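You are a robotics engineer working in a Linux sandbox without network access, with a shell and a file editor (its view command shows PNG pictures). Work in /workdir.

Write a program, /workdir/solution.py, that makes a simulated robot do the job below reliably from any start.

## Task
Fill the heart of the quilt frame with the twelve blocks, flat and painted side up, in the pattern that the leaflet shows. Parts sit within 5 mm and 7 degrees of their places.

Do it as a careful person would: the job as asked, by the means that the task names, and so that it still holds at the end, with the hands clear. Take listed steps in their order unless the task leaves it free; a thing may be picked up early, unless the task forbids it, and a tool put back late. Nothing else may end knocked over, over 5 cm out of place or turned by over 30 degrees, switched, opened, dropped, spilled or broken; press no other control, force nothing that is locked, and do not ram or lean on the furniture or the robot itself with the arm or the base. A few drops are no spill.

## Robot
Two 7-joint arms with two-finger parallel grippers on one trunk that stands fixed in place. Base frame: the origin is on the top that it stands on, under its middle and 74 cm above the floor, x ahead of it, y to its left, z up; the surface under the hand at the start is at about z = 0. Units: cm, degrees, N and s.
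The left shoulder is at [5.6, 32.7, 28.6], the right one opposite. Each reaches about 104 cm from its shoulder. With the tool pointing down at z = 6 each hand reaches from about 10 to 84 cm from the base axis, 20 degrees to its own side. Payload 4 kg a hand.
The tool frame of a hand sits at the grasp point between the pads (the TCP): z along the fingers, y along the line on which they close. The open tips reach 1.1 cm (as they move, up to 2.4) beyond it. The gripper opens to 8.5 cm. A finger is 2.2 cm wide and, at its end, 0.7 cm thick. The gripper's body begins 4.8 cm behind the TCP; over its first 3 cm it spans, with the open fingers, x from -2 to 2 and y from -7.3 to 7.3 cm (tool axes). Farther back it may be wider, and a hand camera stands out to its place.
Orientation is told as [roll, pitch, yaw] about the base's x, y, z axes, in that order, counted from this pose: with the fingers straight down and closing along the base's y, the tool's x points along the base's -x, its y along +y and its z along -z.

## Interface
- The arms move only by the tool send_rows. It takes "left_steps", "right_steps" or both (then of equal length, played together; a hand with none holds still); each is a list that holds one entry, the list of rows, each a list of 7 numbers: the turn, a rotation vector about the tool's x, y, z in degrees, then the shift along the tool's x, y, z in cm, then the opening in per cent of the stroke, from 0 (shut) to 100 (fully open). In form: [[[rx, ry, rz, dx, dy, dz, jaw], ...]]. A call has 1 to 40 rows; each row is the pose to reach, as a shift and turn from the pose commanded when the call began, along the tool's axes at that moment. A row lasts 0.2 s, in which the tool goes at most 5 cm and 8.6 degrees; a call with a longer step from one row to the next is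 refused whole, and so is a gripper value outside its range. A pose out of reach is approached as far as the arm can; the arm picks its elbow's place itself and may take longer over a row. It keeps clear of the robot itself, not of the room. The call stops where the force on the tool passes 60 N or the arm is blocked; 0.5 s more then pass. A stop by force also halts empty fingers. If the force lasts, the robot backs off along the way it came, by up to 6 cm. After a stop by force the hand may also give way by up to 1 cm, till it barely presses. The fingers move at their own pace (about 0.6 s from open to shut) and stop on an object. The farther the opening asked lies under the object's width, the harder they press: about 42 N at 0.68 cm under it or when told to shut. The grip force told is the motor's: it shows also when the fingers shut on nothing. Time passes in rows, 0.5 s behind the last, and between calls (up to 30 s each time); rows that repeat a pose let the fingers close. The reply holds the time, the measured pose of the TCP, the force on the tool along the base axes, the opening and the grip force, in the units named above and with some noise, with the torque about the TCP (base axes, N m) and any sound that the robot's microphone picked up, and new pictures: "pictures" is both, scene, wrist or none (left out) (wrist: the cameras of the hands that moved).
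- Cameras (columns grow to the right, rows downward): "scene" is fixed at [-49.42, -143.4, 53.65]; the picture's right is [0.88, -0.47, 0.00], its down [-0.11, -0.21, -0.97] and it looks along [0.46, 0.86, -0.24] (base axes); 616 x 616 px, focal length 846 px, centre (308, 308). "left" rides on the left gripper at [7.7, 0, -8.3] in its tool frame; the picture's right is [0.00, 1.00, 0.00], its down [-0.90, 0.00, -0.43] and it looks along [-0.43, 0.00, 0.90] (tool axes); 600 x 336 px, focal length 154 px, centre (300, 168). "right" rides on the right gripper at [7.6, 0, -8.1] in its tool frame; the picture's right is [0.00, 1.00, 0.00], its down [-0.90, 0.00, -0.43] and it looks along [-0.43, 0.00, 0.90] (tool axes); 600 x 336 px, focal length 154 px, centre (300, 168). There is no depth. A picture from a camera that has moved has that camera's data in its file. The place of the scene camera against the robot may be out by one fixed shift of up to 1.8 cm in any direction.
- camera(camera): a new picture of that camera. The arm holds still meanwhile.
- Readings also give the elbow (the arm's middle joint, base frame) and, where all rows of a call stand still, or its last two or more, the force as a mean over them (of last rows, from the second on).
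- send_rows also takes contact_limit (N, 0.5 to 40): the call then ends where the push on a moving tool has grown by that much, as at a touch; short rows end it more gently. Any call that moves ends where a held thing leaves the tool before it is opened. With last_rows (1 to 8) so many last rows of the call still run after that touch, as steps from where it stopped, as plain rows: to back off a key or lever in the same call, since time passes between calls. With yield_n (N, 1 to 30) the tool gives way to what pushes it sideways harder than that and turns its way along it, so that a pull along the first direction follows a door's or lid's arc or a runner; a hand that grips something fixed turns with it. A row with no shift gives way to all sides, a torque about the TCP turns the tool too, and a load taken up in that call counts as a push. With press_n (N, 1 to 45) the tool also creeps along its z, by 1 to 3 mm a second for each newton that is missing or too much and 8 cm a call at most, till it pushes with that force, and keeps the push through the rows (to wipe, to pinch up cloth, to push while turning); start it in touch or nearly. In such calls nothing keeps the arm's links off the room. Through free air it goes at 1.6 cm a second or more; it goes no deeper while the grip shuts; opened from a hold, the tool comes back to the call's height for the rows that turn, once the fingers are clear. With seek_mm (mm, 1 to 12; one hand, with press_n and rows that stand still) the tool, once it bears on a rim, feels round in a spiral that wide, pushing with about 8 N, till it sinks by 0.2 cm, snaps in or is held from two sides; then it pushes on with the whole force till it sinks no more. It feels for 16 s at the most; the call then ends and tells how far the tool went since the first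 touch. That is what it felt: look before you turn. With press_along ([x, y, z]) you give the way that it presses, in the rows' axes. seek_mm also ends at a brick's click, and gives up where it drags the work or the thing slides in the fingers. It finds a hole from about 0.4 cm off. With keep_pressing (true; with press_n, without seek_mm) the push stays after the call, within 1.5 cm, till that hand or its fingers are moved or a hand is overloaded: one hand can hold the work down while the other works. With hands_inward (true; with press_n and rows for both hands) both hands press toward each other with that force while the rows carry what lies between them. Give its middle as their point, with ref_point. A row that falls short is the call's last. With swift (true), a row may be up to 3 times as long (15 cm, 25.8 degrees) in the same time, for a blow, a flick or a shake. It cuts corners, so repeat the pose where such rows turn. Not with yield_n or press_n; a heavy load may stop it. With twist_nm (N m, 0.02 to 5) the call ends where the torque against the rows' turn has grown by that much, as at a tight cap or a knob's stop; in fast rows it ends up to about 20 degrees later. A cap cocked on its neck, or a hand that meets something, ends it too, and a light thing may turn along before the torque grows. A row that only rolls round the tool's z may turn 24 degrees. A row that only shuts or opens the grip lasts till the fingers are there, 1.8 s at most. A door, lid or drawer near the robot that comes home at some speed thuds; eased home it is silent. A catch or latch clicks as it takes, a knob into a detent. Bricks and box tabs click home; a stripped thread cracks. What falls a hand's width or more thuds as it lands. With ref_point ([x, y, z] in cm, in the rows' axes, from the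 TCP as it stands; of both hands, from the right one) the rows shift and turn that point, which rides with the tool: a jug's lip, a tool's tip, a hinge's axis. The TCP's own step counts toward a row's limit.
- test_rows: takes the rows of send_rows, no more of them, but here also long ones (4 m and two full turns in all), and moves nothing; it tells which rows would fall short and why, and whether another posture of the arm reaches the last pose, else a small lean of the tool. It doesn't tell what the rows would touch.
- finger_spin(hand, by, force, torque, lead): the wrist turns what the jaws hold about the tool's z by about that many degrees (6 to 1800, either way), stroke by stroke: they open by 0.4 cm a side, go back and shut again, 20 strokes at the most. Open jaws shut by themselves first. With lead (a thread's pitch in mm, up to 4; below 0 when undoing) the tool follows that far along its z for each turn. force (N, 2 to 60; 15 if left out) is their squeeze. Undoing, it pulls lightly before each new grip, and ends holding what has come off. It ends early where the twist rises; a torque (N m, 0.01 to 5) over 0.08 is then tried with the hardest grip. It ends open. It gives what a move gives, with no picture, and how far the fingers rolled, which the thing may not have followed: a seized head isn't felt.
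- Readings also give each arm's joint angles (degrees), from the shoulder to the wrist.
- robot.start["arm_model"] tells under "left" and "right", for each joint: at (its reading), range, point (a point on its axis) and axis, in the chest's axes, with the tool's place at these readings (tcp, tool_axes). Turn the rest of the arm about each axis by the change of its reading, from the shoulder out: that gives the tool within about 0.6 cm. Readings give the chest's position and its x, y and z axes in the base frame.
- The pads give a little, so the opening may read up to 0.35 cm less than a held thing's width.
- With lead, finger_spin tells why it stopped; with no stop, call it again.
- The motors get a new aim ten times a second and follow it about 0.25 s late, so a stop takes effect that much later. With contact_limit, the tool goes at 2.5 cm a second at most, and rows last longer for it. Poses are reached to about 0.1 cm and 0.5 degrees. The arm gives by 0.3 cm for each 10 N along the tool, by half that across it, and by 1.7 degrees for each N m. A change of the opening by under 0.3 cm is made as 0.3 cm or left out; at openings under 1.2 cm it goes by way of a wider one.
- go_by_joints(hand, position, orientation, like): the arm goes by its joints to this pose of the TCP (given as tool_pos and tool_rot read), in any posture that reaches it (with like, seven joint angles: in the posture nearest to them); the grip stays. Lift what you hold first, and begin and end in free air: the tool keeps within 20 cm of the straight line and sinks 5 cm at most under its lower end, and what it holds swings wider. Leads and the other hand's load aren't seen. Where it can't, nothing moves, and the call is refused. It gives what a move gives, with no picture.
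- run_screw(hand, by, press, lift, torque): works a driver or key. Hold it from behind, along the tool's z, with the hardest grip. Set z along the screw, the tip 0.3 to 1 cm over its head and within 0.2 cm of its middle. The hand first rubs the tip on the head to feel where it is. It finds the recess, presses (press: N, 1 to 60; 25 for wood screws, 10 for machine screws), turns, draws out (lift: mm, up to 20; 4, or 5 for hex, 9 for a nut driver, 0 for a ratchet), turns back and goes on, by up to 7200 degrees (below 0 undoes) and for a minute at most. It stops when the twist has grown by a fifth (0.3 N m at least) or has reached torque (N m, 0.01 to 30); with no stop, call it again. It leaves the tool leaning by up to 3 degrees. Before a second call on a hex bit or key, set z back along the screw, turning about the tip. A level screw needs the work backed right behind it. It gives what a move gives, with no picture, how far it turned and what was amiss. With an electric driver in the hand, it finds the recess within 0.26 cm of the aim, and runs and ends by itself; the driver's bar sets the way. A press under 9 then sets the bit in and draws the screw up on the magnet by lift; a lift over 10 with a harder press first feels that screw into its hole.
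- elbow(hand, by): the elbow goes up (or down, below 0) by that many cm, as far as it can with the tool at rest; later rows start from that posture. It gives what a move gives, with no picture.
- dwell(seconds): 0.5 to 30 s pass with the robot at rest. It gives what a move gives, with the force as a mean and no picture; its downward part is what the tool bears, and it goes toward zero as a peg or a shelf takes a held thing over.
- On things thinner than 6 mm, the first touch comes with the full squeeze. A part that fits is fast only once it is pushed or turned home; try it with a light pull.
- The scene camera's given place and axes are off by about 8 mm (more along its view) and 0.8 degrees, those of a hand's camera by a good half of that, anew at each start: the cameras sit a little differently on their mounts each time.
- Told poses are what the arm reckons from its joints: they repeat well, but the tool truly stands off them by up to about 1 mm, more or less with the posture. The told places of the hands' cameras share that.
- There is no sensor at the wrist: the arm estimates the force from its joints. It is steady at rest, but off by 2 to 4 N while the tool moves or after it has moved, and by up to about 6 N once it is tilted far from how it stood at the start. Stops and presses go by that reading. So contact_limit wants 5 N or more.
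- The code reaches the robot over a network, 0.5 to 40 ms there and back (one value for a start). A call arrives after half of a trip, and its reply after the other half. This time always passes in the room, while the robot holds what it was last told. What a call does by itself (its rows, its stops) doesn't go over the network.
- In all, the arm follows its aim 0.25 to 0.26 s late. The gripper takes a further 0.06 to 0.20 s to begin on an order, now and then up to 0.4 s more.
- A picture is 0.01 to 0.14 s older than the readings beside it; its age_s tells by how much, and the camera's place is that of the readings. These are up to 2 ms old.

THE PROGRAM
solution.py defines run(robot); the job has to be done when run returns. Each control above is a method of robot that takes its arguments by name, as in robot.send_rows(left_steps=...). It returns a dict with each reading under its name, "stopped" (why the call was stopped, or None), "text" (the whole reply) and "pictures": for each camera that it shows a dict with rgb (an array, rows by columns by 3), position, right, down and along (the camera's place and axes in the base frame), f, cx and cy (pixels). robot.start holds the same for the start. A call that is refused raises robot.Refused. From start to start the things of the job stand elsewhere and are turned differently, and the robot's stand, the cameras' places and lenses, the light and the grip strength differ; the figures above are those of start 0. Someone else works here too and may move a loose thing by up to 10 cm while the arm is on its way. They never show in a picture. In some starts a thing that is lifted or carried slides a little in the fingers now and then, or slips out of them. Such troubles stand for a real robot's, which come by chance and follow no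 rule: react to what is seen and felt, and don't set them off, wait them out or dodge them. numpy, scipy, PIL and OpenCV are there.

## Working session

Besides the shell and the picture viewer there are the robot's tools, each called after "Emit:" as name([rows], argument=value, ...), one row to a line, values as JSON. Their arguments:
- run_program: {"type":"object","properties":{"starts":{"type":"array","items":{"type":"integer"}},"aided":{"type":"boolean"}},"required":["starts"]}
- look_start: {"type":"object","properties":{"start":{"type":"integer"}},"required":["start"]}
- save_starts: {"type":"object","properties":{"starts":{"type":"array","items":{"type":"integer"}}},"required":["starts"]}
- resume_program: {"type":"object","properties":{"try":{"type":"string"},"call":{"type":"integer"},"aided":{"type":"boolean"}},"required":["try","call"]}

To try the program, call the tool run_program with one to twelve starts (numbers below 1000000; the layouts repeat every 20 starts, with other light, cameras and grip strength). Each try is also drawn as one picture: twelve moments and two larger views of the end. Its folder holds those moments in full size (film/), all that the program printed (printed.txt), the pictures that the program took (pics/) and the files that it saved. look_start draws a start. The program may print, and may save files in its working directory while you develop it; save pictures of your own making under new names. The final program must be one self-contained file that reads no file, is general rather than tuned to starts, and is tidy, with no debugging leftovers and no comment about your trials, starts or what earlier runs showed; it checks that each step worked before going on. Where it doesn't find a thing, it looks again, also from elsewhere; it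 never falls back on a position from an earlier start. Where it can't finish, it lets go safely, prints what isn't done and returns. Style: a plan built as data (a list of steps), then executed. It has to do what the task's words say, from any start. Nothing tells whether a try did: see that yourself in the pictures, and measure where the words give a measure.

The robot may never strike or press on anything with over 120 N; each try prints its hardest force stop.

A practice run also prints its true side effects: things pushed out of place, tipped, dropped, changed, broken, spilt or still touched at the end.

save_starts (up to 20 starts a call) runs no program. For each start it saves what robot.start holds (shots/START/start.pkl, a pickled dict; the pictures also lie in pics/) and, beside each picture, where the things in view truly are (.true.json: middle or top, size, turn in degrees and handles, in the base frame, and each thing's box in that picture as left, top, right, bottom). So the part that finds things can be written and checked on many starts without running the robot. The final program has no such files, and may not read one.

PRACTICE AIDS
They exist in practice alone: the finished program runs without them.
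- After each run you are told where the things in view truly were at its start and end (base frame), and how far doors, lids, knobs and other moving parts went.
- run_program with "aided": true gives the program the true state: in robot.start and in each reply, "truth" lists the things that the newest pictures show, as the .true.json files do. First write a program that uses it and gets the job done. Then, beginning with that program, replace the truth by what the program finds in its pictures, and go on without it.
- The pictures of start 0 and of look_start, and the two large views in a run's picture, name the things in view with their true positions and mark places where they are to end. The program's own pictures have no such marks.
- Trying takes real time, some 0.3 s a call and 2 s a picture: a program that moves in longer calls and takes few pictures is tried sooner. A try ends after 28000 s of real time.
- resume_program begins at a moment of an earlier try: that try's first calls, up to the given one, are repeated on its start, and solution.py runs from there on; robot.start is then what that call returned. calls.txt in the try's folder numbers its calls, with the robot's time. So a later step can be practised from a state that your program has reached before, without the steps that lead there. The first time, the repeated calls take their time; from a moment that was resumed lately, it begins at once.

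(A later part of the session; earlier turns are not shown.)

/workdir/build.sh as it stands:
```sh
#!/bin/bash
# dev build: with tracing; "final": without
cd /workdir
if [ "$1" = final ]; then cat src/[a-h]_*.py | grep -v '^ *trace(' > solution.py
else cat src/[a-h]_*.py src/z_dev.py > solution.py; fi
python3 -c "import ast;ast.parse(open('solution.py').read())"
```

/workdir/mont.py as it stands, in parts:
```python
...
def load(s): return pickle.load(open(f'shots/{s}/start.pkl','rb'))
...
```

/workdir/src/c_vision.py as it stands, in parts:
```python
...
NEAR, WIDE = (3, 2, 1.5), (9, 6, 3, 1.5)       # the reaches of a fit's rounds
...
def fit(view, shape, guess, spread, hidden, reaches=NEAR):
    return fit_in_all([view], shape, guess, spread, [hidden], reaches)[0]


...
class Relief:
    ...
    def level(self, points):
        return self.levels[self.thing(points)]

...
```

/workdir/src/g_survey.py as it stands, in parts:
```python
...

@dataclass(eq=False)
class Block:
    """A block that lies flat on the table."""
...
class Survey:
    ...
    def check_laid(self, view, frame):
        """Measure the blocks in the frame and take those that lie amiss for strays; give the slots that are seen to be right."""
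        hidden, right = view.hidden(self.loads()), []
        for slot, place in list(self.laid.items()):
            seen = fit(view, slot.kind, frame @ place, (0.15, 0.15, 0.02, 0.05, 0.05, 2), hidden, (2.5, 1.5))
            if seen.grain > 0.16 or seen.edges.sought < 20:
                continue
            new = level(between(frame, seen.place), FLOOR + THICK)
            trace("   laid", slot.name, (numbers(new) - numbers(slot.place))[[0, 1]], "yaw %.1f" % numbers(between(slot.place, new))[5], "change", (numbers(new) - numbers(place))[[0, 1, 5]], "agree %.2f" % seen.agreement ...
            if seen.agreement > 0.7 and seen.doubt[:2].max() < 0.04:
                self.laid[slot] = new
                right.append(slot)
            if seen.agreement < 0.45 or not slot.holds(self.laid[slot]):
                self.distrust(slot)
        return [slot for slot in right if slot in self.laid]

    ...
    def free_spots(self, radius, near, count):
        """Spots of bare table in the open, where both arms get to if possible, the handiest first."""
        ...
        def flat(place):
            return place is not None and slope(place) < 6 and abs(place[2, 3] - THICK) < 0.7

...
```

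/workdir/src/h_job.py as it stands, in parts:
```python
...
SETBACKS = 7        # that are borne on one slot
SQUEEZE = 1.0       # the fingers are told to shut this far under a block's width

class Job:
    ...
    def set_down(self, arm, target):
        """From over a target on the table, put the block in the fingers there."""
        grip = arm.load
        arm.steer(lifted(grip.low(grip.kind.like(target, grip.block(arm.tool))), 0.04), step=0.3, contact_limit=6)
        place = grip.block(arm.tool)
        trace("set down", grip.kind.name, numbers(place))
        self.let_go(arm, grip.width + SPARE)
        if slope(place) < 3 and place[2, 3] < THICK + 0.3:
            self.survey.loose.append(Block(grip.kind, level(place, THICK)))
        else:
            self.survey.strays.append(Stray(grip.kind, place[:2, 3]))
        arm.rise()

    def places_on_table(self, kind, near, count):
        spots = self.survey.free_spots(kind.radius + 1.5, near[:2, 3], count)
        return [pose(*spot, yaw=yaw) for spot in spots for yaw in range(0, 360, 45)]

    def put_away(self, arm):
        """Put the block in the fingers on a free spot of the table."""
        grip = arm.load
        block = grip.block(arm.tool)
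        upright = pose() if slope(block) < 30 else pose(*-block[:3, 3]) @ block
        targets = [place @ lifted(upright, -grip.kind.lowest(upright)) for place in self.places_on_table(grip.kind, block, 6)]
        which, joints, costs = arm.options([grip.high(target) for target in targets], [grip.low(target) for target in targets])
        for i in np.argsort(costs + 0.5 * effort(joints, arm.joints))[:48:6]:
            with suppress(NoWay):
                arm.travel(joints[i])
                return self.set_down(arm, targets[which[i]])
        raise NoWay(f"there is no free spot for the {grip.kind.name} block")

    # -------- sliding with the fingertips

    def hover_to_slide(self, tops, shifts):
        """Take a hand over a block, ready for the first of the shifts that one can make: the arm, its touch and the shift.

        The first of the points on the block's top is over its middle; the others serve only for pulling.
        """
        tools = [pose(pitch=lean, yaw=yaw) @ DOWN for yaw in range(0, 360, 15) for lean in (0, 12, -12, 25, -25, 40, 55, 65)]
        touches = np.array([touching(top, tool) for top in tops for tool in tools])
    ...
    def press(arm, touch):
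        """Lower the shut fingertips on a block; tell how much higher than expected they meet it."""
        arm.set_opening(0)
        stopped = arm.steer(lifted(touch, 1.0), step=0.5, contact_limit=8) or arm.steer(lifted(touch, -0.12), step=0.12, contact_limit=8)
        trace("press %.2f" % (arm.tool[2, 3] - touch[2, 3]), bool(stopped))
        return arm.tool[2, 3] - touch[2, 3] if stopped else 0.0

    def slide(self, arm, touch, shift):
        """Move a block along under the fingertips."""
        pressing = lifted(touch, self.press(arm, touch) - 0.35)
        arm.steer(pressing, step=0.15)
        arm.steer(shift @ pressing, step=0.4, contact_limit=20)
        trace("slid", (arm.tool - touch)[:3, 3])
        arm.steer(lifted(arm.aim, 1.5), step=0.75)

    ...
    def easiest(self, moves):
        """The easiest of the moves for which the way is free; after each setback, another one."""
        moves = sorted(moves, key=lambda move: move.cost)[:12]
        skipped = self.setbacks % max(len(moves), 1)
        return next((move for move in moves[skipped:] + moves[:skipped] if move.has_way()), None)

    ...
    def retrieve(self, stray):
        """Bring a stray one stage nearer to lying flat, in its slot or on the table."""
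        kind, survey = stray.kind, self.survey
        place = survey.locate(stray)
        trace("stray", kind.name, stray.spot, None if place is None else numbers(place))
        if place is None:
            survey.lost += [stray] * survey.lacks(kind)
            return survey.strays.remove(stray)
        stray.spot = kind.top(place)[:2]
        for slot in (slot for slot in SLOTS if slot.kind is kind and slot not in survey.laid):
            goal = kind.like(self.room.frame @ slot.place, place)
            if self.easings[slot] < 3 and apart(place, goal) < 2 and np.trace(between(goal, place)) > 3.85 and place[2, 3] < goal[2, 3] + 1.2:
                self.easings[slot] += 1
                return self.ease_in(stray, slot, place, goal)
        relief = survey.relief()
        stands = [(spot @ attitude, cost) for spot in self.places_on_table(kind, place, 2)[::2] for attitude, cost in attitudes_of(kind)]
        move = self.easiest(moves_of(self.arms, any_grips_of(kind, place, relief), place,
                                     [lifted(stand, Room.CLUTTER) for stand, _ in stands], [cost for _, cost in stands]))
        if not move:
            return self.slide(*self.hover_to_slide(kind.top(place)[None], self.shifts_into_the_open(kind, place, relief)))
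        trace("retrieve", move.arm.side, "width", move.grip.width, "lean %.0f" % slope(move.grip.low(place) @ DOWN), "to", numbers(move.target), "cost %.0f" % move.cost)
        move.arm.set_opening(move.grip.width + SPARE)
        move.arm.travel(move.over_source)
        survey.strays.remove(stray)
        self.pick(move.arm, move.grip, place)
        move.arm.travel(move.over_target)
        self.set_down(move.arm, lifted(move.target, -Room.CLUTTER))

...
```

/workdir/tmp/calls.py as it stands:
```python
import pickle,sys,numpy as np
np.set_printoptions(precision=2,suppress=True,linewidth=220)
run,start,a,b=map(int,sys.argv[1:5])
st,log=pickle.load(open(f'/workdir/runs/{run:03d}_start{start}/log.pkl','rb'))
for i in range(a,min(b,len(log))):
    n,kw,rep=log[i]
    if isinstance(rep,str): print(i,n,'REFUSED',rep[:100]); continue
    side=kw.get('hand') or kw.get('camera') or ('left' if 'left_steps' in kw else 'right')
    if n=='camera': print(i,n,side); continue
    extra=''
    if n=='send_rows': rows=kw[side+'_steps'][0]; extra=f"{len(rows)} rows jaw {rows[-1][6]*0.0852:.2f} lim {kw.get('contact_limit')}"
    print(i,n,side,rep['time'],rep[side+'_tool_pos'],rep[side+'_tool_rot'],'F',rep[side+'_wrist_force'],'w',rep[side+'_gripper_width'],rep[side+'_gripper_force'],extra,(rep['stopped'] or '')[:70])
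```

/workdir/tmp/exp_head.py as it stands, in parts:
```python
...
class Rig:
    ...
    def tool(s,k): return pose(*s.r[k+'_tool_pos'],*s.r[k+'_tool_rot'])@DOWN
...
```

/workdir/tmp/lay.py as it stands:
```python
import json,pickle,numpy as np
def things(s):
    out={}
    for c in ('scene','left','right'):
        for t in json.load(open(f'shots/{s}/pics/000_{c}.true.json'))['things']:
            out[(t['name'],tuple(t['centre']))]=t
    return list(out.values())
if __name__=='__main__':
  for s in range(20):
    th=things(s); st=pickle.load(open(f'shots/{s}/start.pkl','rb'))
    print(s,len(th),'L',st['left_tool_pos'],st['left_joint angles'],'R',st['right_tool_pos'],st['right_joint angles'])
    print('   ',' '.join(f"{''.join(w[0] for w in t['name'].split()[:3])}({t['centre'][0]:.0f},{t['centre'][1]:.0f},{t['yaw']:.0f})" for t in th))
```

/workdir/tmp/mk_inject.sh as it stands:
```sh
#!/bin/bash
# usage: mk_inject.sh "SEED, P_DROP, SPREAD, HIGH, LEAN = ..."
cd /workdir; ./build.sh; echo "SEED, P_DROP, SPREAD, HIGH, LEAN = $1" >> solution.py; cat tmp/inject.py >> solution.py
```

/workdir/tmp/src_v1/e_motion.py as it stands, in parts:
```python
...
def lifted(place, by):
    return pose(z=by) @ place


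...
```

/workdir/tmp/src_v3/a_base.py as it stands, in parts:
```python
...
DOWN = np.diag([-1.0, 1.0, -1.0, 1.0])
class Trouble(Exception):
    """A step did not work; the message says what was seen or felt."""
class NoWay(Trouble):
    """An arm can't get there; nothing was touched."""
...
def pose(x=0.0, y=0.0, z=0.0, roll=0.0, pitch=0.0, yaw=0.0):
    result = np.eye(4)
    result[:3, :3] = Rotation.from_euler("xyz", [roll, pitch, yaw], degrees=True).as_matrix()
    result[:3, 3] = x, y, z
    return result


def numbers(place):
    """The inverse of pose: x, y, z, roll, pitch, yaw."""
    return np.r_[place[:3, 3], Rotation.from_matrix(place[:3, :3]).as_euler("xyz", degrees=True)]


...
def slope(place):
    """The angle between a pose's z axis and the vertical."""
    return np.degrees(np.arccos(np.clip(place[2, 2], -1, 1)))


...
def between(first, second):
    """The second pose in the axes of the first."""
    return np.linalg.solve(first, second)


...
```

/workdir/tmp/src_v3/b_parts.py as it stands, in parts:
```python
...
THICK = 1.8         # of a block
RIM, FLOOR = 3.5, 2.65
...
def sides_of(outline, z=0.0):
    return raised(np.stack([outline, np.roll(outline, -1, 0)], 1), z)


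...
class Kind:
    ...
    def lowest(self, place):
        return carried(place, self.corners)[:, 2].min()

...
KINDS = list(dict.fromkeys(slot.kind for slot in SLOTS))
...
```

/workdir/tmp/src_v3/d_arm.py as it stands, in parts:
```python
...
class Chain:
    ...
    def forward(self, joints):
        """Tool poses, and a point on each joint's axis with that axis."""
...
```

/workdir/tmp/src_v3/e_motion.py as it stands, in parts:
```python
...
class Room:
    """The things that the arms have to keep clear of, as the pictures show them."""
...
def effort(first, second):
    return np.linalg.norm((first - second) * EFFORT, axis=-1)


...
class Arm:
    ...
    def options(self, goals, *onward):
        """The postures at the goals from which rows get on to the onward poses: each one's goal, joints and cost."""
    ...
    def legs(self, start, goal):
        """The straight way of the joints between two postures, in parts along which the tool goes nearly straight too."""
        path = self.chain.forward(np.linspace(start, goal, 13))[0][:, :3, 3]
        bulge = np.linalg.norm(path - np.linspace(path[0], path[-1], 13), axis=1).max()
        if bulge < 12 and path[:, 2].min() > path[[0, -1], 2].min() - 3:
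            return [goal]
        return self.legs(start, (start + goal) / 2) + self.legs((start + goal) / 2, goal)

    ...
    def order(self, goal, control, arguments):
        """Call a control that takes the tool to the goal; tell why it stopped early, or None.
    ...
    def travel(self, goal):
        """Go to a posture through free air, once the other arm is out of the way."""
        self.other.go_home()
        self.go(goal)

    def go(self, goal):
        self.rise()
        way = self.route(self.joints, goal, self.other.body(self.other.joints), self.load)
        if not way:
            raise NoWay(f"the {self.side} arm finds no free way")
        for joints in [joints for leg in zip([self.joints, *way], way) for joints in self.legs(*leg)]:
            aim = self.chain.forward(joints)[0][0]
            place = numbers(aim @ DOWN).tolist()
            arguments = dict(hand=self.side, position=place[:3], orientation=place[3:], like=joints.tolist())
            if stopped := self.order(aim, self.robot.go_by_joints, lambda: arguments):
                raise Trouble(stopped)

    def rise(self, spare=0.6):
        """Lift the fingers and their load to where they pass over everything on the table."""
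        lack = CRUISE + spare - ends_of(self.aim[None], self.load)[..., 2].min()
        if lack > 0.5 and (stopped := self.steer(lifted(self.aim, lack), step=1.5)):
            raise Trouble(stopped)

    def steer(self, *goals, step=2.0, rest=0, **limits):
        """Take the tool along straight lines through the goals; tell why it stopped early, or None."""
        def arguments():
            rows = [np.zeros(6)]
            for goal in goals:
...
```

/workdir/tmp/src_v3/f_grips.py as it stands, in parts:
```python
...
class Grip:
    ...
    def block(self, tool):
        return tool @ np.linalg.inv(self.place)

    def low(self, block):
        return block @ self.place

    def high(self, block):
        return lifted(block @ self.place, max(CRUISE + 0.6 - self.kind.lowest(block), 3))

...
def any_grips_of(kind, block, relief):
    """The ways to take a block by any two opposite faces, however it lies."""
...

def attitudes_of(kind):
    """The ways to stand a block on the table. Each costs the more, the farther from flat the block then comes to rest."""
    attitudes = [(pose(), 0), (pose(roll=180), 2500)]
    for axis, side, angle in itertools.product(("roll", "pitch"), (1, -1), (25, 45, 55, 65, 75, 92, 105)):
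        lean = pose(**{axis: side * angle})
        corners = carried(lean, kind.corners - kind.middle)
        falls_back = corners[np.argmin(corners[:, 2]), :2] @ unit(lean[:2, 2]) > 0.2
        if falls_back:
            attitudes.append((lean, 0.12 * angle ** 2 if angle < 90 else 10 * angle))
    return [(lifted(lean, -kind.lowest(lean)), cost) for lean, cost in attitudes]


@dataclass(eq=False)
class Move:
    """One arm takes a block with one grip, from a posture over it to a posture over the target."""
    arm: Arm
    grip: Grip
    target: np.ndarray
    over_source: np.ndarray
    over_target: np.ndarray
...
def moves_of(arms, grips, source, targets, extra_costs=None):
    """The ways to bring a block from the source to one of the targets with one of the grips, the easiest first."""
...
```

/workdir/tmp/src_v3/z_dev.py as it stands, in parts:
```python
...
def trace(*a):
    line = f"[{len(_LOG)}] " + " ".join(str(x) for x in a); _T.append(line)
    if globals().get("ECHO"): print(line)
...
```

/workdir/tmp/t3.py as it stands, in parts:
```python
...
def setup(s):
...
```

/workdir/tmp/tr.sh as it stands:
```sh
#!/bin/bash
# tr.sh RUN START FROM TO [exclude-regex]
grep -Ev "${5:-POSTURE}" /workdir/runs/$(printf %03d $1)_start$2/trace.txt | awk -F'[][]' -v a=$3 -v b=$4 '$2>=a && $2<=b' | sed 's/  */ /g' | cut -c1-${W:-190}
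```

```bash
cd /workdir && cat runs/01[46]_*/trace.txt | grep ' laid ' | sed 's/.*agree //' | awk '{b=int($1*10); h[b]++} END{for(i=0;i<=10;i++) print i/10, h[i]+0}' | tr '\n' ';'; echo; grep -H ' laid ' runs/01[46]_*/trace.txt | awk '{for(i=1;i<=NF;i++) if($i=="agree" && $(i+1)<0.62) print}' | sed 's/  */ /g; s/runs.//; s/.trace.txt//' | cut -c1-170 | head -20
python3 - <<'E'
def sub(path, old, new, count=1):
    s=open(path).read(); assert s.count(old)>=1, (path, old); assert count!=1 or s.count(old)==1, (path, old, s.count(old)); open(path,'w').write(s.replace(old,new))
s=open('src/f_grips.py').read()
a=s.index('def attitudes_of(kind):'); b=s.index('@dataclass(eq=False)\nclass Move')
s=s[:a]+'''def attitudes_of(kind):
    """The ways to let a block go on the table. Each costs the more, the less likely the block then comes to lie flat.

    From an edge of its underside it falls flat, or, tilted past its balance, on its side; from a tip it falls anyhow.
    """
    attitudes = [(pose(), 0), (pose(roll=180), 2500)]
    for angle, cost in ((25, 200), (45, 700), (65, 750), (92, 950), (105, 1100)):
        attitudes += [(pose(pitch=angle), cost), (pose(pitch=-angle), cost)]
    for start, end in sides_of(kind.outline):
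        turn = pose(yaw=np.degrees(np.arctan2(*(end - start)[1::-1])))
        along, inward, _ = (kind.middle - start) @ turn[:3, :3]
        if 0.5 < along < np.linalg.norm(end - start) - 0.5:
            balance = np.degrees(np.arctan2(inward, THICK / 2))
            costs = {20: 50, balance - 16: 200, balance - 7: 300, 90: 900, 172 - balance: 1200}
            attitudes += [(pose(roll=angle) @ turn.T, cost) for angle, cost in costs.items()]
    return [(lifted(lean, -kind.lowest(lean)), cost) for lean, cost in attitudes]


'''+s[b:]
open('src/f_grips.py','w').write(s)

sub('src/e_motion.py','''        for joints in [joints for leg in zip([self.joints, *way], way) for joints in self.legs(*leg)]:
            aim = self.chain.forward(joints)[0][0]
            place = numbers(aim @ DOWN).tolist()
            arguments = dict(hand=self.side, position=place[:3], orientation=place[3:], like=joints.tolist())
            if stopped := self.order(aim, self.robot.go_by_joints, lambda: arguments):
                raise Trouble(stopped)
''','''        for joints in [joints for leg in zip([self.joints, *way], way) for joints in self.legs(*leg)]:
            self.swing(joints)

    def swing(self, goal, halvings=3):
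        """Go straight by the joints; in parts, where the robot refuses the whole."""
        aim = self.chain.forward(goal)[0][0]
        place = numbers(aim @ DOWN).tolist()
        arguments = dict(hand=self.side, position=place[:3], orientation=place[3:], like=goal.tolist())
        try:
            if stopped := self.order(aim, self.robot.go_by_joints, lambda: arguments):
                raise Trouble(stopped)
        except NoWay:
            if not halvings:
                raise
            for part in ((self.joints + goal) / 2, goal):
                self.swing(part, halvings - 1)
''')

sub('src/g_survey.py','''            new = level(between(frame, seen.place), FLOOR + THICK)
''','''            if seen.agreement < 0.7:
                shifted = fit(view, slot.kind, frame @ place, (0.5, 0.5, 0.02, 0.05, 0.05, 6), hidden, WIDE)
                seen = shifted if shifted.agreement > seen.agreement + 0.2 else seen
            new = level(between(frame, seen.place), FLOOR + THICK)
''')

s=open('src/h_job.py').read()
a=s.index('    def places_on_table(self'); b=s.index('    # -------- sliding with the fingertips')
s=s[:a]+'''    def places_on_table(self, kind, near, count):
        spots = self.survey.free_spots(max(kind.radius + 1.5, 5), near[:2, 3], count)
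        return [pose(*spot, yaw=yaw) for spot in spots for yaw in range(0, 360, 45)]

    def stands(self, kind, near, count):
        """Poses in which to let a block go on free spots, all raised by OVER_BARE_TABLE, and their costs."""
        choices = list(itertools.product(self.places_on_table(kind, near, count), attitudes_of(kind)))
        return [lifted(place @ lean, OVER_BARE_TABLE) for place, (lean, _) in choices], [cost for _, (_, cost) in choices]

    def put_away(self, arm):
        """Put the block in the fingers on a free spot of the table, as nearly flat as the grip allows."""
        grip = arm.load
        stands, costs = map(np.array, self.stands(grip.kind, grip.block(arm.tool), 4))
        handy = [i for i, stand in enumerate(stands) if slope(grip.low(stand) @ DOWN) < 65]
        stands, costs = stands[handy], costs[handy]
        which, joints, awkward = arm.options([grip.high(stand) for stand in stands], [grip.low(stand) for stand in stands])
        for i in np.argsort(costs[which] + awkward + 0.5 * effort(joints, arm.joints))[:120:10]:
            with suppress(NoWay):
                arm.travel(joints[i])
                return self.set_down(arm, lifted(stands[which[i]], -OVER_BARE_TABLE))
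        raise NoWay(f"there is no free spot for the {grip.kind.name} block")

'''+s[b:]
open('src/h_job.py','w').write(s)
sub('src/h_job.py','''        stands = [(spot @ attitude, cost) for spot in self.places_on_table(kind, place, 2)[::2] for attitude, cost in attitudes_of(kind)]
        move = self.easiest(moves_of(self.arms, any_grips_of(kind, place, relief), place,
                                     [lifted(stand, Room.CLUTTER) for stand, _ in stands], [cost for _, cost in stands]))
''','''        move = self.easiest(moves_of(self.arms, any_grips_of(kind, place, relief), place, *self.stands(kind, place, 1)))
''')
sub('src/h_job.py','lifted(move.target, -Room.CLUTTER)','lifted(move.target, -OVER_BARE_TABLE)')
sub('src/h_job.py','''SQUEEZE = 1.0 ''','''OVER_BARE_TABLE = Room.CLUTTER + 0.6     # the hand may go this much lower than planned where nothing lies
SQUEEZE = 1.0 ''')
sub('src/h_job.py','grip.block(arm.tool))), 0.04), step=0.3','grip.block(arm.tool))), -0.1), step=0.3')
E
export OMP_NUM_THREADS=1 OPENBLAS_NUM_THREADS=1; cat tmp/t3.py | head -50
```

```text
0 0;0.1 0;0.2 0;0.3 0;0.4 0;0.5 2;0.6 17;0.7 71;0.8 183;0.9 751;1 709;
014_start22:[295] laid right pink long wedge [ 0.1 -0.05] yaw -0.2 change [-0.02 0.05 -0.22] agree 0.60 90 doubt 0.035
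014_start25:[278] laid right pink slim slant [0.02 0.02] yaw 1.4 change [-0.09 0.19 1.42] agree 0.61 46 doubt 0.024
014_start27:[195] laid middle red square [0. 0.15] yaw -1.1 change [ 0.12 0.09 -0.43] agree 0.57 35 doubt 0.022
016_start30:[196] laid middle red square [0.2 0.2] yaw 0.5 change [0.15 0.03 0.12] agree 0.61 31 doubt 0.022
016_start30:[231] laid middle red square [0.13 0.18] yaw 1.4 change [-0.05 -0.05 1.34] agree 0.61 23 doubt 0.026
016_start32:[124] laid middle red square [ 0.06 -0.07] yaw 3.1 change [-0.04 -0.16 -0.03] agree 0.60 35 doubt 0.023
016_start32:[148] laid middle red square [ 0.07 -0.02] yaw 0.4 change [-0.03 -0.11 0.47] agree 0.61 38 doubt 0.026
016_start39:[140] laid middle red square [ 0. -0.02] yaw -1.1 change [ 0. 0.02 -1.11] agree 0.55 40 doubt 0.020
exec(open('/workdir/tmp/dbg.py').read())
import time; sys.path.insert(0,'/workdir/tmp')
from lay import things
class R: pass
def setup(s):
    rb=R(); rb.start=pickle.load(open(f'/workdir/shots/{s}/start.pkl','rb'))
    job=Job(rb); job.survey.size_up_room(); room=job.room
    room.corner=np.maximum(np.round(room.corner/5)*5-0.2,[74.8 if s!=10 else 0,0]); room.doubt=0.2
    th=things(s); fr=[t for t in th if t['name']=='quilt frame'][0]; room.frame=pose(*fr['centre'][:2],yaw=fr['yaw'])
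    for t in th:
        if t['name']=='leaflet': room.leaflets=[l for l in room.leaflets if abs(l[1,3]-t['centre'][1])>20]+[pose(*t['centre'][:2],yaw=t['yaw']+90)@pose(-9.65)]
    for t in th:
        if 'block' not in t['name']: continue
        k=[x for x in KINDS if t['name'].startswith(x.name)][0]
        job.survey.loose.append(Block(k,pose(*t['centre'][:2],THICK,yaw=t['yaw'])@pose(-(k.outline[:,0].max()+k.outline[:,0].min())/2)))
    job.survey.bare[:]=True
    for a in job.arms: a.choose_home(); a.joints=a.home
    return job,th
if __name__=='__main__':
  for s in map(int,sys.argv[1:]) if sys.argv[1:] else range(20):
    t0=time.time(); job,th=setup(s); room=job.room; A=job.arms
    out=[]
    for b in job.survey.loose:
        k=b.kind; sl=[x for x in SLOTS if x.kind is k][0]; c=b.place[:2,3]; tag=f"{k.name[:8]}({c[0]:.0f},{c[1]:.0f})"
        m=job.easiest(job.moves_into(sl,b.place,job.survey.relief(b)))
        if m and m.cost<=220: continue
        st=job.staging_move(b,sl,m.cost-80 if m else np.inf)
        if st: out.append(f"{tag} stage {m.cost if m else 0:.0f}->{st.cost:.0f}")
        elif m: out.append(f"{tag} {m.cost:.0f}")
        else:
            sh=job.shifts_into_the_open(k,b.place,job.survey.relief(b)); out.append(f"[{tag} draw {[x[:2,3].round() for x in sh[:2]]}]")
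    print(s,A[0].chain.forward(A[0].home)[0][0,:3,3].round(),' '.join(out),'%.0fs'%(time.time()-t0),flush=True)
```

```bash
cd /workdir && export OMP_NUM_THREADS=1 OPENBLAS_NUM_THREADS=1; cat > tmp/t7.py <<'E'
__name__='x'
exec(open('/workdir/tmp/t3.py').read())
rng=np.random.default_rng(1)
for s in map(int,sys.argv[1:]):
    job,th=setup(s)
    for k in [KINDS[i] for i in (0,1,3,4,5)]:
        out=[]
        for name,att in (('side',pose(roll=90)),('side',pose(roll=-90)),('down',pose(roll=180))):
            spots=job.survey.free_spots(k.radius+1,job.room.frame[:2,3],6); spot=spots[rng.integers(len(spots))]
            place=pose(*spot,yaw=rng.uniform(0,360))@lifted(att,-k.lowest(att)); t0=time.time()
            relief=job.survey.relief()
            m=job.easiest(moves_of(job.arms,any_grips_of(k,place,relief),place,*job.stands(k,place,1)))
            out.append(f"{name}: none" if not m else f"{name}: w{m.grip.width:.1f} lean {slope(m.grip.low(place)@DOWN):.0f}>{slope(m.grip.low(m.target)@DOWN):.0f} tilt {slope(m.target):.0f} c{m.cost:.0f} {time.time()-t0:.1f}s")
        print(s,k.name[:9],' | '.join(out),flush=True)
E
python3 tmp/t7.py 1 5 10 7
```

```text
1 pink long side: w1.8 lean 0>48 tilt 42 c316 2.3s | side: w1.8 lean 0>42 tilt 48 c259 1.2s | down: w3.3 lean 30>58 tilt 92 c1129 0.5s
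1 red squar side: w3.3 lean 15>55 tilt 20 c114 4.1s | side: w3.3 lean 30>40 tilt 20 c146 6.4s | down: w3.3 lean 30>60 tilt 90 c1082 2.2s
1 teal wide side: w1.8 lean 0>45 tilt 45 c305 2.2s | side: w1.8 lean 0>45 tilt 45 c290 2.1s | down: w3.3 lean 30>58 tilt 92 c1134 0.5s
1 teal wide side: w1.8 lean 15>47 tilt 45 c300 2.0s | side: w1.8 lean 0>45 tilt 45 c298 2.0s | down: w3.3 lean 30>58 tilt 92 c1102 0.8s
1 red short side: w1.8 lean 0>48 tilt 42 c313 2.0s | side: w1.8 lean 15>44 tilt 48 c285 2.8s | down: w3.3 lean 30>58 tilt 92 c1103 1.2s
5 pink long side: w1.8 lean 0>48 tilt 42 c307 2.1s | side: w1.8 lean 0>42 tilt 48 c267 2.4s | down: w3.3 lean 30>58 tilt 92 c1093 1.2s
5 red squar side: w3.3 lean 15>55 tilt 20 c100 5.1s | side: w3.3 lean 15>55 tilt 20 c108 4.8s | down: w3.3 lean 30>60 tilt 90 c1059 2.3s
5 teal wide side: w1.8 lean 0>45 tilt 45 c280 2.3s | side: w1.8 lean 0>45 tilt 45 c286 2.4s | down: w3.3 lean 30>58 tilt 92 c1102 1.3s
5 teal wide side: w1.8 lean 0>45 tilt 45 c282 2.2s | side: w1.8 lean 0>45 tilt 45 c279 2.3s | down: w3.3 lean 30>58 tilt 92 c1100 1.1s
5 red short side: w1.8 lean 0>48 tilt 42 c306 2.7s | side: w1.8 lean 0>42 tilt 48 c264 4.0s | down: w3.3 lean 30>60 tilt 90 c1063 1.3s
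10 pink long side: w1.8 lean 0>48 tilt 42 c314 1.4s | side: w1.8 lean 0>42 tilt 48 c281 1.4s | down: w3.3 lean 15>60 tilt 105 c1247 0.6s
10 red squar side: w3.3 lean 15>55 tilt 20 c138 5.1s | side: w3.3 lean 30>40 tilt 20 c142 3.7s | down: w3.3 lean 30>60 tilt 90 c1062 2.1s
10 teal wide side: w1.8 lean 0>45 tilt 45 c309 1.4s | side: w1.8 lean 0>45 tilt 45 c306 1.0s | down: w3.3 lean 30>58 tilt 92 c1136 0.9s
10 teal wide side: none | side: w1.8 lean 0>45 tilt 45 c289 1.4s | down: w3.3 lean 30>58 tilt 92 c1144 1.0s
10 red short side: w1.8 lean 0>48 tilt 42 c339 1.1s | side: w1.8 lean 0>42 tilt 48 c316 1.3s | down: w3.3 lean 30>58 tilt 92 c1108 0.8s
7 pink long side: w1.8 lean 0>48 tilt 42 c313 1.8s | side: w1.8 lean 0>42 tilt 48 c279 1.7s | down: w3.3 lean 30>58 tilt 92 c1101 0.7s
7 red squar side: w3.3 lean 30>60 tilt 0 c101 5.1s | side: w3.3 lean 15>55 tilt 20 c104 5.8s | down: w3.3 lean 30>60 tilt 90 c1059 2.5s
7 teal wide side: w1.8 lean 0>45 tilt 45 c286 2.0s | side: w1.8 lean 0>45 tilt 45 c287 2.9s | down: w3.3 lean 30>58 tilt 92 c1101 1.4s
7 teal wide side: w1.8 lean 0>45 tilt 45 c291 2.6s | side: w1.8 lean 0>45 tilt 45 c291 2.4s | down: w3.3 lean 30>58 tilt 92 c1095 1.2s
7 red short side: w1.8 lean 0>48 tilt 42 c306 2.6s | side: w1.8 lean 0>42 tilt 48 c263 4.4s | down: w3.3 lean 30>58 tilt 92 c1103 1.2s
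```

```bash
cd /workdir && export OMP_NUM_THREADS=1 OPENBLAS_NUM_THREADS=1; sed -i 's/for i in (0,1,3,4,5)\]/for i in (-1,-2)]/' tmp/t7.py; python3 tmp/t7.py 1 10; cat > tmp/ev2.sh <<'E'
#!/bin/bash
# compact events
for d in /workdir/runs/$(printf %03d $1)_start${2:-*}; do echo "== $(basename $d)"; grep -E "SLIP|TROUBLE|DISTRUST|REFUSED|search|slide|TEXT|TRUTH|retrieve" $d/trace.txt | sed -E "s/  */ /g; s/'centre': //; s/'//g; s/array//; s/(width [0-9]\.[0-9])[0-9]*/\1/; s/the (.*) block has left the fingers/\1/; s/(lean [0-9]+) \[[^]]*\]$/\1/" | cut -c1-${W:-140}; done
E
chmod +x tmp/ev2.sh; tmp/mk_inject.sh "2, 0.6, 6, 5, 20"
```

```text
1 pink slim side: w1.8 lean 0>45 tilt 45 c460 1.7s | side: w1.8 lean 0>45 tilt 45 c511 2.2s | down: w2.3 lean 30>58 tilt 92 c1111 1.2s
1 pink slim side: w1.8 lean 15>47 tilt 45 c499 1.8s | side: w1.8 lean 0>45 tilt 45 c475 2.0s | down: w2.3 lean 30>58 tilt 92 c1112 1.2s
10 pink slim side: w1.8 lean 0>45 tilt 45 c463 2.2s | side: w1.8 lean 0>45 tilt 45 c488 2.0s | down: w2.3 lean 30>58 tilt 92 c1165 1.2s
10 pink slim side: w1.8 lean 0>45 tilt 45 c462 2.1s | side: w1.8 lean 0>45 tilt 45 c461 2.0s | down: w2.3 lean 30>58 tilt 92 c1109 1.1s
```

Emit:
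run_program(starts=[1,5,8], aided=true)

```text
start 1: the program ran to its end; ended at 836 s after 419 calls; force stops 0; side effects: none; picture: runs/018_start1/film.png
truly, at the start (base frame, cm): quilt frame middle [39.6, 3.1, 1.8], turned 92.0 degrees; pink long wedge block middle [36.7, -14.7, 0.9], turned 17.0 degrees; pink long wedge block middle [43.5, 25.8, 0.9], turned 6.0 degrees; teal wide slant block middle [34.3, 35.7, 0.9], turned 3.0 degrees; teal wide slant block middle [18.0, -36.6, 0.9], turned -10.0 degrees; red short wedge block middle [37.0, -31.5, 0.9], turned -86.0 degrees; red short wedge block middle [25.3, 25.8, 0.9], turned -157.0 degrees; pink slim slant block middle [23.7, -15.8, 0.9], turned 84.0 degrees; pink slim slant block middle [51.0, 35.2, 0.9], turned 167.0 degrees; red square block middle [8.6, 23.5, 0.9], turned 176.0 degrees; white square block middle [30.0, -23.9, 0.9], turned -135.0 degrees; white square block middle [58.5, 38.9, 0.9], turned -79.0 degrees; red square block middle [42.8, -23.4, 0.9], turned -157.0 degrees; leaflet middle [62.9, 3.7, 13.3], turned -91.0 degrees
truly, at the end (base frame, cm): quilt frame middle [39.6, 3.1, 1.8], turned 92.0 degrees; pink long wedge block middle [42.2, -0.4, 3.5], turned 47.0 degrees; pink long wedge block middle [42.0, 6.7, 3.5], turned 137.0 degrees; teal wide slant block middle [36.2, -1.6, 3.5], turned 137.0 degrees; teal wide slant block middle [36.0, 7.5, 3.5], turned -133.0 degrees; red short wedge block middle [35.3, -5.3, 3.5], turned 137.0 degrees; red short wedge block middle [34.7, 11.0, 3.5], turned 47.0 degrees; pink slim slant block middle [32.5, -0.9, 3.5], turned 92.0 degrees; pink slim slant block middle [32.4, 6.4, 3.5], turned 92.0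 degrees; red square block middle [36.2, 2.9, 3.5], turned 47.0 degrees; white square block middle [38.5, 5.4, 3.5], turned -133.0 degrees; white square block middle [38.7, 0.7, 3.5], turned -133.0 degrees; red square block middle [41.0, 3.1, 3.5], turned -133.0 degrees; white arrow shaft middle [35.8, -54.0, 1.2], turned 0.0 degrees; white arrow feather middle [40.0, -45.1, 0.5], turned 8.0 degrees; brown arrow head middle [28.9, -46.3, 0.5], turned -15.0 degrees
All twelve blocks lie in the heart.
cpu 84

start 5: the program ran to its end; ended at 1351 s after 588 calls; force stops 0; side effects: none; picture: runs/018_start5/film.png
truly, at the start (base frame, cm): quilt frame middle [27.5, 30.5, 1.8], turned -92.0 degrees; pink long wedge block middle [36.8, 8.2, 0.9], turned -85.0 degrees; pink long wedge block middle [32.5, 48.6, 0.9], turned -174.0 degrees; teal wide slant block middle [34.2, 61.4, 0.9], turned 96.0 degrees; teal wide slant block middle [21.7, 8.8, 0.9], turned -176.0 degrees; red short wedge block middle [37.9, -7.5, 0.9], turned 12.0 degrees; red short wedge block middle [4.7, 65.4, 0.9], turned -124.0 degrees; pink slim slant block middle [24.7, -3.7, 0.9], turned -106.0 degrees; pink slim slant block middle [42.6, 58.2, 0.9], turned -158.0 degrees; red square block middle [17.5, 54.8, 0.9], turned -97.0 degrees; white square block middle [42.7, 0.2, 0.9], turned -81.0 degrees; white square block middle [24.0, 63.9, 0.9], turned -146.0 degrees; red square block middle [25.8, -14.4, 0.9], turned -101.0 degrees; leaflet middle [56.6, 28.7, 13.3], turned -93.0 degrees; white arrow feather middle [35.0, -20.1, 0.5], turned 8.0 degrees; brown arrow head middle [23.9, -21.3, 0.5], turned -15.0 degrees
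truly, at the end (base frame, cm): quilt frame middle [27.5, 30.5, 1.8], turned -92.0 degrees; pink long wedge block middle [25.2, 34.2, 3.5], turned -137.0 degrees; pink long wedge block middle [24.9, 27.0, 3.5], turned -47.0 degrees; teal wide slant block middle [31.1, 35.0, 3.5], turned 133.0 degrees; teal wide slant block middle [30.8, 25.7, 3.5], turned -137.0 degrees; red short wedge block middle [32.4, 38.7, 3.5], turned -46.0 degrees; red short wedge block middle [31.9, 22.1, 3.5], turned -137.0 degrees; pink slim slant block middle [34.6, 34.0, 3.5], turned -91.0 degrees; pink slim slant block middle [34.5, 26.7, 3.5], turned 89.0 degrees; red square block middle [30.9, 30.4, 3.5], turned -137.0 degrees; white square block middle [28.5, 28.1, 3.5], turned -47.0 degrees; white square block middle [28.6, 32.8, 3.5], turned 43.0 degrees; red square block middle [26.2, 30.5, 3.5], turned 43.0 degrees; leaflet middle [56.6, 28.7, 13.3], turned -93.0 degrees; round sign middle [30.8, -46.5, 2.1], turned -90.0 degrees; brown arrow shaft middle [30.8, -64.0, 1.2], turned 0.0 degrees
solution.py:1926: UserWarning: Gimbal lock detected. Setting third angle to zero since it is not possible to uniquely determine all angles.
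  self.retrieve(self.survey.strays[-1])
All twelve blocks lie in the heart.
cpu 139

start 8: the program ran to its end; ended at 875 s after 411 calls; force stops 1, the hardest at 60 N; side effects: none; picture: runs/018_start8/film.png
truly, at the start (base frame, cm): quilt frame middle [30.7, 14.2, 1.8], turned -98.0 degrees; pink long wedge block middle [34.5, -21.6, 0.9], turned -90.0 degrees; pink long wedge block middle [41.7, 31.6, 0.9], turned 179.0 degrees; teal wide slant block middle [48.7, 51.6, 0.9], turned 142.0 degrees; teal wide slant block middle [26.5, -6.1, 0.9], turned -55.0 degrees; red short wedge block middle [44.6, -18.1, 0.9], turned -153.0 degrees; red short wedge block middle [32.9, 42.3, 0.9], turned 160.0 degrees; pink slim slant block middle [24.0, -26.4, 0.9], turned -13.0 degrees; pink slim slant block middle [17.6, 32.9, 0.9], turned 74.0 degrees; red square block middle [54.8, 34.6, 0.9], turned 161.0 degrees; white square block middle [38.9, -10.9, 0.9], turned 48.0 degrees; white square block middle [43.5, 42.2, 0.9], turned 139.0 degrees; leaflet middle [61.2, 7.7, 13.3], turned -92.0 degrees
truly, at the end (base frame, cm): quilt frame middle [30.7, 14.2, 1.8], turned -98.0 degrees; pink long wedge block middle [27.6, 11.1, 3.5], turned -53.0 degrees; pink long wedge block middle [28.7, 18.1, 3.5], turned -143.0 degrees; teal wide slant block middle [34.8, 18.3, 3.5], turned 127.0 degrees; teal wide slant block middle [33.3, 9.1, 3.5], turned 37.0 degrees; red short wedge block middle [36.4, 21.7, 3.5], turned -53.0 degrees; red short wedge block middle [34.2, 5.2, 3.5], turned -143.0 degrees; pink slim slant block middle [38.2, 16.9, 3.5], turned 82.0 degrees; pink slim slant block middle [37.0, 9.9, 3.5], turned -97.0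 degrees; red square block middle [33.9, 13.7, 3.5], turned 127.0 degrees; white square block middle [31.3, 11.7, 3.5], turned -143.0 degrees; white square block middle [32.0, 16.4, 3.5], turned 37.0 degrees; red square block middle [29.3, 14.4, 3.5], turned 37.0 degrees; white arrow shaft middle [35.8, -44.0, 1.2], turned 0.0 degrees; round sign middle [35.8, -61.5, 2.1], turned -90.0 degrees; leaflet middle [63.2, -61.5, 13.3], turned -90.0 degrees
All twelve blocks lie in the heart.
cpu 127
```

```bash
cd /workdir && tmp/ev2.sh 18; grep -h "STOPPED" runs/018_start8/trace.txt | grep -v "changed by as much" | cut -c1-200
```

```text
== 018_start1
[25] SLIPPED pink long wedge [41.54 6.15]
[32] TRUTH {[40.8, 4.2, 3.9], yaw: 111.0, tilt: 6} found (([40.99, 4.21, 3.91]), 6)
[32] retrieve right width 3.2 lean 12 to [38.4 24.8 5. 0. 0. 90. ] cost 25
[74] SLIPPED pink long wedge [47.41 0.65]
[81] TRUTH {[46.6, -0.9, 4.4], yaw: 47.0, tilt: 0} found (([46.61, -0.94, 4.45]), 1)
[81] retrieve left width 3.2 lean 1 to [38.4 24.8 5. 0. 0. 90. ] cost 33
[187] TROUBLE the fingers shut to 2.24 cm on the red square block
[193] TRUTH {[-0.7, 25.9, 0.9], yaw: -176.0, tilt: 0} found None
[320] SLIPPED red short wedge [39.93 0.85]
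[326] TRUTH {[44.5, -7.6, 4.4], yaw: 57.0, tilt: 0} found (([45. , -7.11, 4.45]), 2)
[326] retrieve right width 3.2 lean 2 to [ 36.8 -19.2 5. 0. 0. 45. ] cost 18
[389] SLIPPED pink slim slant [25.13 -4.89]
[393] TRUTH {[24.4, -4.5, 0.9], yaw: 93.0, tilt: 0} found None
== 018_start5
[28] SLIPPED pink long wedge [29.6 17.3]
[32] TRUTH {[27.2, 15.8, 0.9], yaw: -11.0, tilt: 0} found None
[72] slide right [27.16 15.71 1.83] [0. 0. 0.] [ 2. -3.46 0. ] lean 0
[82] TRUTH {[29.1, 12.6, 0.9], yaw: -11.0, tilt: 0} found None
[93] SLIPPED pink long wedge [33.97 32.56]
[101] TRUTH {[32.1, 33.5, 3.9], yaw: -140.0, tilt: 7} found (([31.95, 33.74, 3.97]), 7)
[101] retrieve right width 3.2 lean 7 to [ 54.4 -6.8 5. 0. 0. 180. ] cost 45
[169] SLIPPED white square [30.53 23.7 ]
[175] TRUTH {[33.8, 26.2, 3.5], yaw: -15.0, tilt: 0} found (([33.85, 26.21, 3.58]), 1)
[175] retrieve right width 3.2 lean 16 to [34.4 10.4 5. 0. 0. 90. ] cost 25
[194] DISTRUST middle red square
[194] TROUBLE a block in the frame lies amiss
[209] TRUTH {[26.8, 30.7, 3.5], yaw: 43.0, tilt: 0} found (([26.88, 30.68, 3.56]), 0)
[211] slide right [26.88 30.68 4.46] [0. 0. 0.] [-0.44 -0.12 0. ] lean 0
[242] DISTRUST right white square
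[250] TRUTH {[29.0, 28.3, 3.5], yaw: -46.0, tilt: 0} found (([28.88, 28.39, 3.58]), 1)
[254] slide right [28.88 28.39 4.48] [0. 0. 0.] [-0.28 -0.29 0. ] lean 0
[277] SLIPPED white square [37.63 20.4 ]
[283] TRUTH {[33.7, 23.4, 4.0], yaw: -62.0, tilt: 20} found (([33.61, 23.33, 4. ]), 20)
[283] retrieve left width 3.2 lean 10 to [ 34.4 10.4 5. 0. 0. 135. ] cost 21
[376] SLIPPED teal wide slant [38.17 41.32]
[382] TRUTH {[45.5, 42.7, 0.9], yaw: 88.0, tilt: 180} found (([45.37, 42.74, 0.8 ]), 179)
[384] slide left [45.37 42.74 1.7 ] [0. 0. 0.] [-6.93 4. 0. ] lean 0
[396] retrieve left width 3.2 lean 30 to [ 36.4 8.4 8.14 180. 88. 90. ] cost 1139
[419] TRUTH {[37.0, 14.6, 0.9], yaw: 70.0, tilt: 0} found None
[477] SLIPPED red short wedge [41.75 38.32]
[483] TRUTH {[45.3, 53.4, 0.9], yaw: -108.0, tilt: 180} found (([45.3 , 52.72, 0.81]), 179)
[483] retrieve left width 3.2 lean 30 to [ 36.4 8.4 4.84 -90. 90. 0. ] cost 1115
[503] TRUTH {[36.4, 7.4, 3.3], yaw: 143.0, tilt: 90} found (([36.47, 7.44, 2.46]), 89)
[503] retrieve right width 3.2 lean 14 to [ 38.8 -6.8 5.45 0. 20. -45. ] cost 101
[521] TRUTH {[37.1, -5.7, 0.9], yaw: -40.0, tilt: 0} found None
== 018_start8
[22] SLIPPED pink long wedge [ 34.33 -21.61]
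[26] TRUTH {[34.6, -21.4, 0.9], yaw: -94.0, tilt: 0} found None
[37] SLIPPED pink long wedge [27.89 7.32]
[43] TRUTH {[29.0, 9.9, 3.9], yaw: -54.0, tilt: 6} found (([28.82, 9.76, 3.93]), 6)
[45] slide right [28.82 9.76 4.83] [0. 0. 0.] [-1.21 1.45 0. ] lean 0
[55] DISTRUST right pink long wedge
[61] TRUTH {[28.6, 10.8, 3.5], yaw: -53.0, tilt: 0} found (([28.37, 10.68, 3.61]), 2)
[63] slide right [28.37 10.68 4.51] [0. 0. 0.] [-0.75 0.3 0. ] lean 0
[108] SLIPPED red square [33.17 9.41]
[114] TRUTH {[35.0, 11.2, 3.5], yaw: 11.0, tilt: 0} found (([35.02, 11.17, 3.59]), 1)
[114] retrieve left width 3.2 lean 1 to [ 33.2 -19.2 5. 0. 0. -90. ] cost 30
[156] SLIPPED white square [19.14 17.36]
[162] TRUTH {[18.0, 21.2, 0.9], yaw: 173.0, tilt: 180} found (([17.98, 21.21, 0.99]), 178)
[162] retrieve right width 3.2 lean 14 to [ 38.4 -7.2 4.73 -110.8 0. -180. ] cost 1325
[181] TRUTH {[38.4, -5.7, 1.7], yaw: -91.0, tilt: 90} found (([38.37, -5.65, 1.67]), 92)
[181] retrieve left width 3.2 lean 17 to [ 33.2 -17.6 5.45 20. 0. -45. ] cost 90
[197] TRUTH {[33.4, -17.4, 0.9], yaw: -135.0, tilt: 0} found None
[348] slide right [17.51 32.96 1.81] [0. 0. 0.] [7.73 2.07 0. ] lean 25
[360] TRUTH {[22.8, 35.0, 0.9], yaw: 71.0, tilt: 0} found None
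[22] STOPPED send_rows stopped in row 4 (right hand): the held thing left the tool; the commanded pose is now the measured one
[49] STOPPED send_rows stopped in row 5 (right hand): the force on the tool passed its limit at 60 N (the readings are from after the stop); the commanded pose is now the measured one
```

```bash
cd /workdir && python3 tmp/calls.py 18 8 44 55; tmp/tr.sh 18 8 43 70 'POSTURE|frame' | cut -c1-200; python3 - <<'E'
import pickle
st,log=pickle.load(open('/workdir/runs/018_start8/log.pkl','rb'))
for i in (47,48): print(log[i][2]['text'][:400], '\n')
E
```

```text
44 go_by_joints right 120.6 [28.76, 9.74, 9.22] [0.1, 0.1, -120.0] F [-0.7, -1.9, -1.7] w 0.0 23.2  
45 send_rows right 121.5 [28.76, 9.75, 8.26] [0.1, 0.2, -120.1] F [1.1, -1.3, -1.0] w 0.0 23.3 2 rows jaw 0.00 lim 8 
46 send_rows right 124.0 [28.77, 9.76, 7.29] [0.1, 0.1, -120.1] F [0.5, -2.3, 4.2] w 0.0 22.7 10 rows jaw 0.00 lim 8 
47 send_rows right 124.9 [28.77, 9.76, 7.28] [0.2, 0.1, -120.1] F [0.1, -3.3, 8.1] w 0.0 23.0 2 rows jaw 0.00 lim None 
48 send_rows right 126.2 [28.0, 10.51, 6.79] [0.4, -0.1, -119.6] F [0.2, 0.4, -0.9] w 0.0 0.1 5 rows jaw 0.00 lim 20 stopped in row 5 (right hand): the force on the tool passed its limit 
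49 send_rows right 127.2 [28.02, 10.59, 8.39] [0.3, 0.0, -119.6] F [0.1, -0.4, -3.3] w 0.0 0.1 2 rows jaw 0.00 lim None 
50 send_rows right 128.1 [27.57, 10.96, 7.87] [0.4, -0.1, -119.6] F [0.7, -1.8, -0.6] w 0.0 0.1 2 rows jaw 0.00 lim 8 
51 send_rows right 130.6 [27.57, 10.92, 6.79] [0.3, -0.1, -119.6] F [-0.5, 0.7, -0.1] w 0.0 0.1 10 rows jaw 0.00 lim 8 
52 send_rows right 131.5 [27.57, 10.9, 9.56] [0.3, 0.0, -119.6] F [-0.1, -0.4, -2.2] w 0.0 0.1 2 rows jaw 0.00 lim None 
53 send_rows right 133.6 [27.6, 10.99, 9.54] [0.3, 0.0, -119.6] F [0.2, -1.8, -1.0] w 4.65 0.2 4 rows jaw 4.67 lim None 
54 camera right
[43] rough [ 29.05 9.97 4.87 -3.58 -4.73 -54.06] borne 29.3 denied 0.2 edges 19.3 sunk -0.01 11099 [38.09 37.83]
[43] refined [ 29.05 9.97 4.87 -3.58 -4.73 -54.06] [ 29.04 9.92 4.91 -4.72 -4.24 -53.91] [0.99 0.99 0.99] [0.01 0. 0.02 0.4 0.14 0.05]
[43] TRUTH {'centre': [29.0, 9.9, 3.9], 'yaw': -54.0, 'tilt': 6} found (array([28.82, 9.76, 3.93]), 6)
[43] stray pink long wedge [27.89 7.32] [ 28.98 9.96 4.81 -4.72 -4.24 -53.91]
[45] slide right [28.82 9.76 4.83] [0. 0. 0.] [-1.21 1.45 0. ] lean 0 [62. 38. -0. 96. 0. 46. -2.]
[47] press 0.07 False
[49] STOPPED send_rows stopped in row 5 (right hand): the force on the tool passed its limit at 60 N (the readings are from after the stop); the commanded pose is now the measured one
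[49] slid [-0.82 0.75 -0.43]
[52] press -0.06 False
[55] laid right pink long wedge [0.03 0.82] yaw 0.7 change [0.03 0.82 0.68] agree 0.97 79 doubt 0.015
[55] DISTRUST right pink long wedge
[61] rough [ 28.59 10.81 4.43 -0.91 -0.17 -52.53] borne 29.4 denied 0.4 edges 21.7 sunk 0.06 10907 [39.8 39.54]
[61] refined [ 28.59 10.81 4.43 -0.91 -0.17 -52.53] [ 28.65 10.78 4.6 -1.88 -0.1 -52.61] [0.98 1. 1. ] [0.01 0. 0.02 0.39 0.15 0.06]
[61] TRUTH {'centre': [28.6, 10.8, 3.5], 'yaw': -53.0, 'tilt': 0} found (array([28.37, 10.68, 3.61]), 2)
[61] stray pink long wedge [28.54 10.84] [ 28.54 10.81 4.5 -1.88 -0.1 -52.61]
[63] slide right [28.37 10.68 4.51] [0. 0. 0.] [-0.75 0.3 0. ] lean 0 [ 63. 39. -0. 95. 0. 47. -63.]
[65] press -0.09 False
[67] slid [-0.7 0.3 -0.11]
[70] press -0.06 False
time: 124.9
left_tool_pos: [49.01, 41.02, 28.0]
left_tool_rot: [0.2, 0.3, 147.9]
left_wrist_force: [-1.1, -0.8, 0.0]
left_moment: [-0.03, -0.28, 0.03]
left_gripper_width: 8.53
left_gripper_force: 0.1
left_joint angles: [-11.0, 19.0, -0.1, 88.4, -0.3, 72.5, 43.1]
left_elbow: [19.3, 36.2, 68.41]
right_tool_pos: [28.77, 9.76, 7.28]
right_tool_rot: [0.2, 0.1, -120.1]
right_wrist_force: [0.1, -3.3, 8.1 

time: 126.2
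left_tool_pos: [49.01, 41.02, 28.0]
left_tool_rot: [0.2, 0.3, 147.9]
left_wrist_force: [-1.0, -0.7, 0.1]
left_moment: [-0.03, -0.3, 0.03]
left_gripper_width: 8.53
left_gripper_force: 0.2
left_joint angles: [-11.1, 19.0, -0.1, 88.4, -0.3, 72.5, 43.1]
left_elbow: [19.3, 36.2, 68.41]
right_tool_pos: [28.0, 10.51, 6.79]
right_tool_rot: [0.4, -0.1, -119.6]
right_wrist_force: [0.2, 0.4, -0.9 
```

```bash
cd /workdir && cat > tmp/sub.py <<'E'
def sub(path, old, new, count=1):
    path='/workdir/src/'+path; s=open(path).read(); assert s.count(old)==count, (path, old, s.count(old)); open(path,'w').write(s.replace(old,new))
def between_marks(path, a, b, new):
    path='/workdir/src/'+path; s=open(path).read(); i=s.index(a); j=s.index(b,i); open(path,'w').write(s[:i]+new+s[j:])
E
python3 - <<'E'
exec(open('/workdir/tmp/sub.py').read())
sub('h_job.py','''        stopped = arm.steer(lifted(touch, 1.0), step=0.5, contact_limit=8) or arm.steer(lifted(touch, -0.12), step=0.12, contact_limit=8)
        trace("press %.2f" % (arm.tool[2, 3] - touch[2, 3]), bool(stopped))
        return arm.tool[2, 3] - touch[2, 3] if stopped else 0.0
''','''        if not arm.steer(lifted(touch, 1.0), step=0.5, contact_limit=8):
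            arm.steer(lifted(touch, -0.12), step=0.12, contact_limit=8)
        trace("press %.2f" % (arm.tool[2, 3] - touch[2, 3]))
        return arm.tool[2, 3] - touch[2, 3]
''')
sub('h_job.py','self.press(arm, touch) - 0.35)','self.press(arm, touch) - 0.25)')
E
./build.sh
```

```text
(no output)
```

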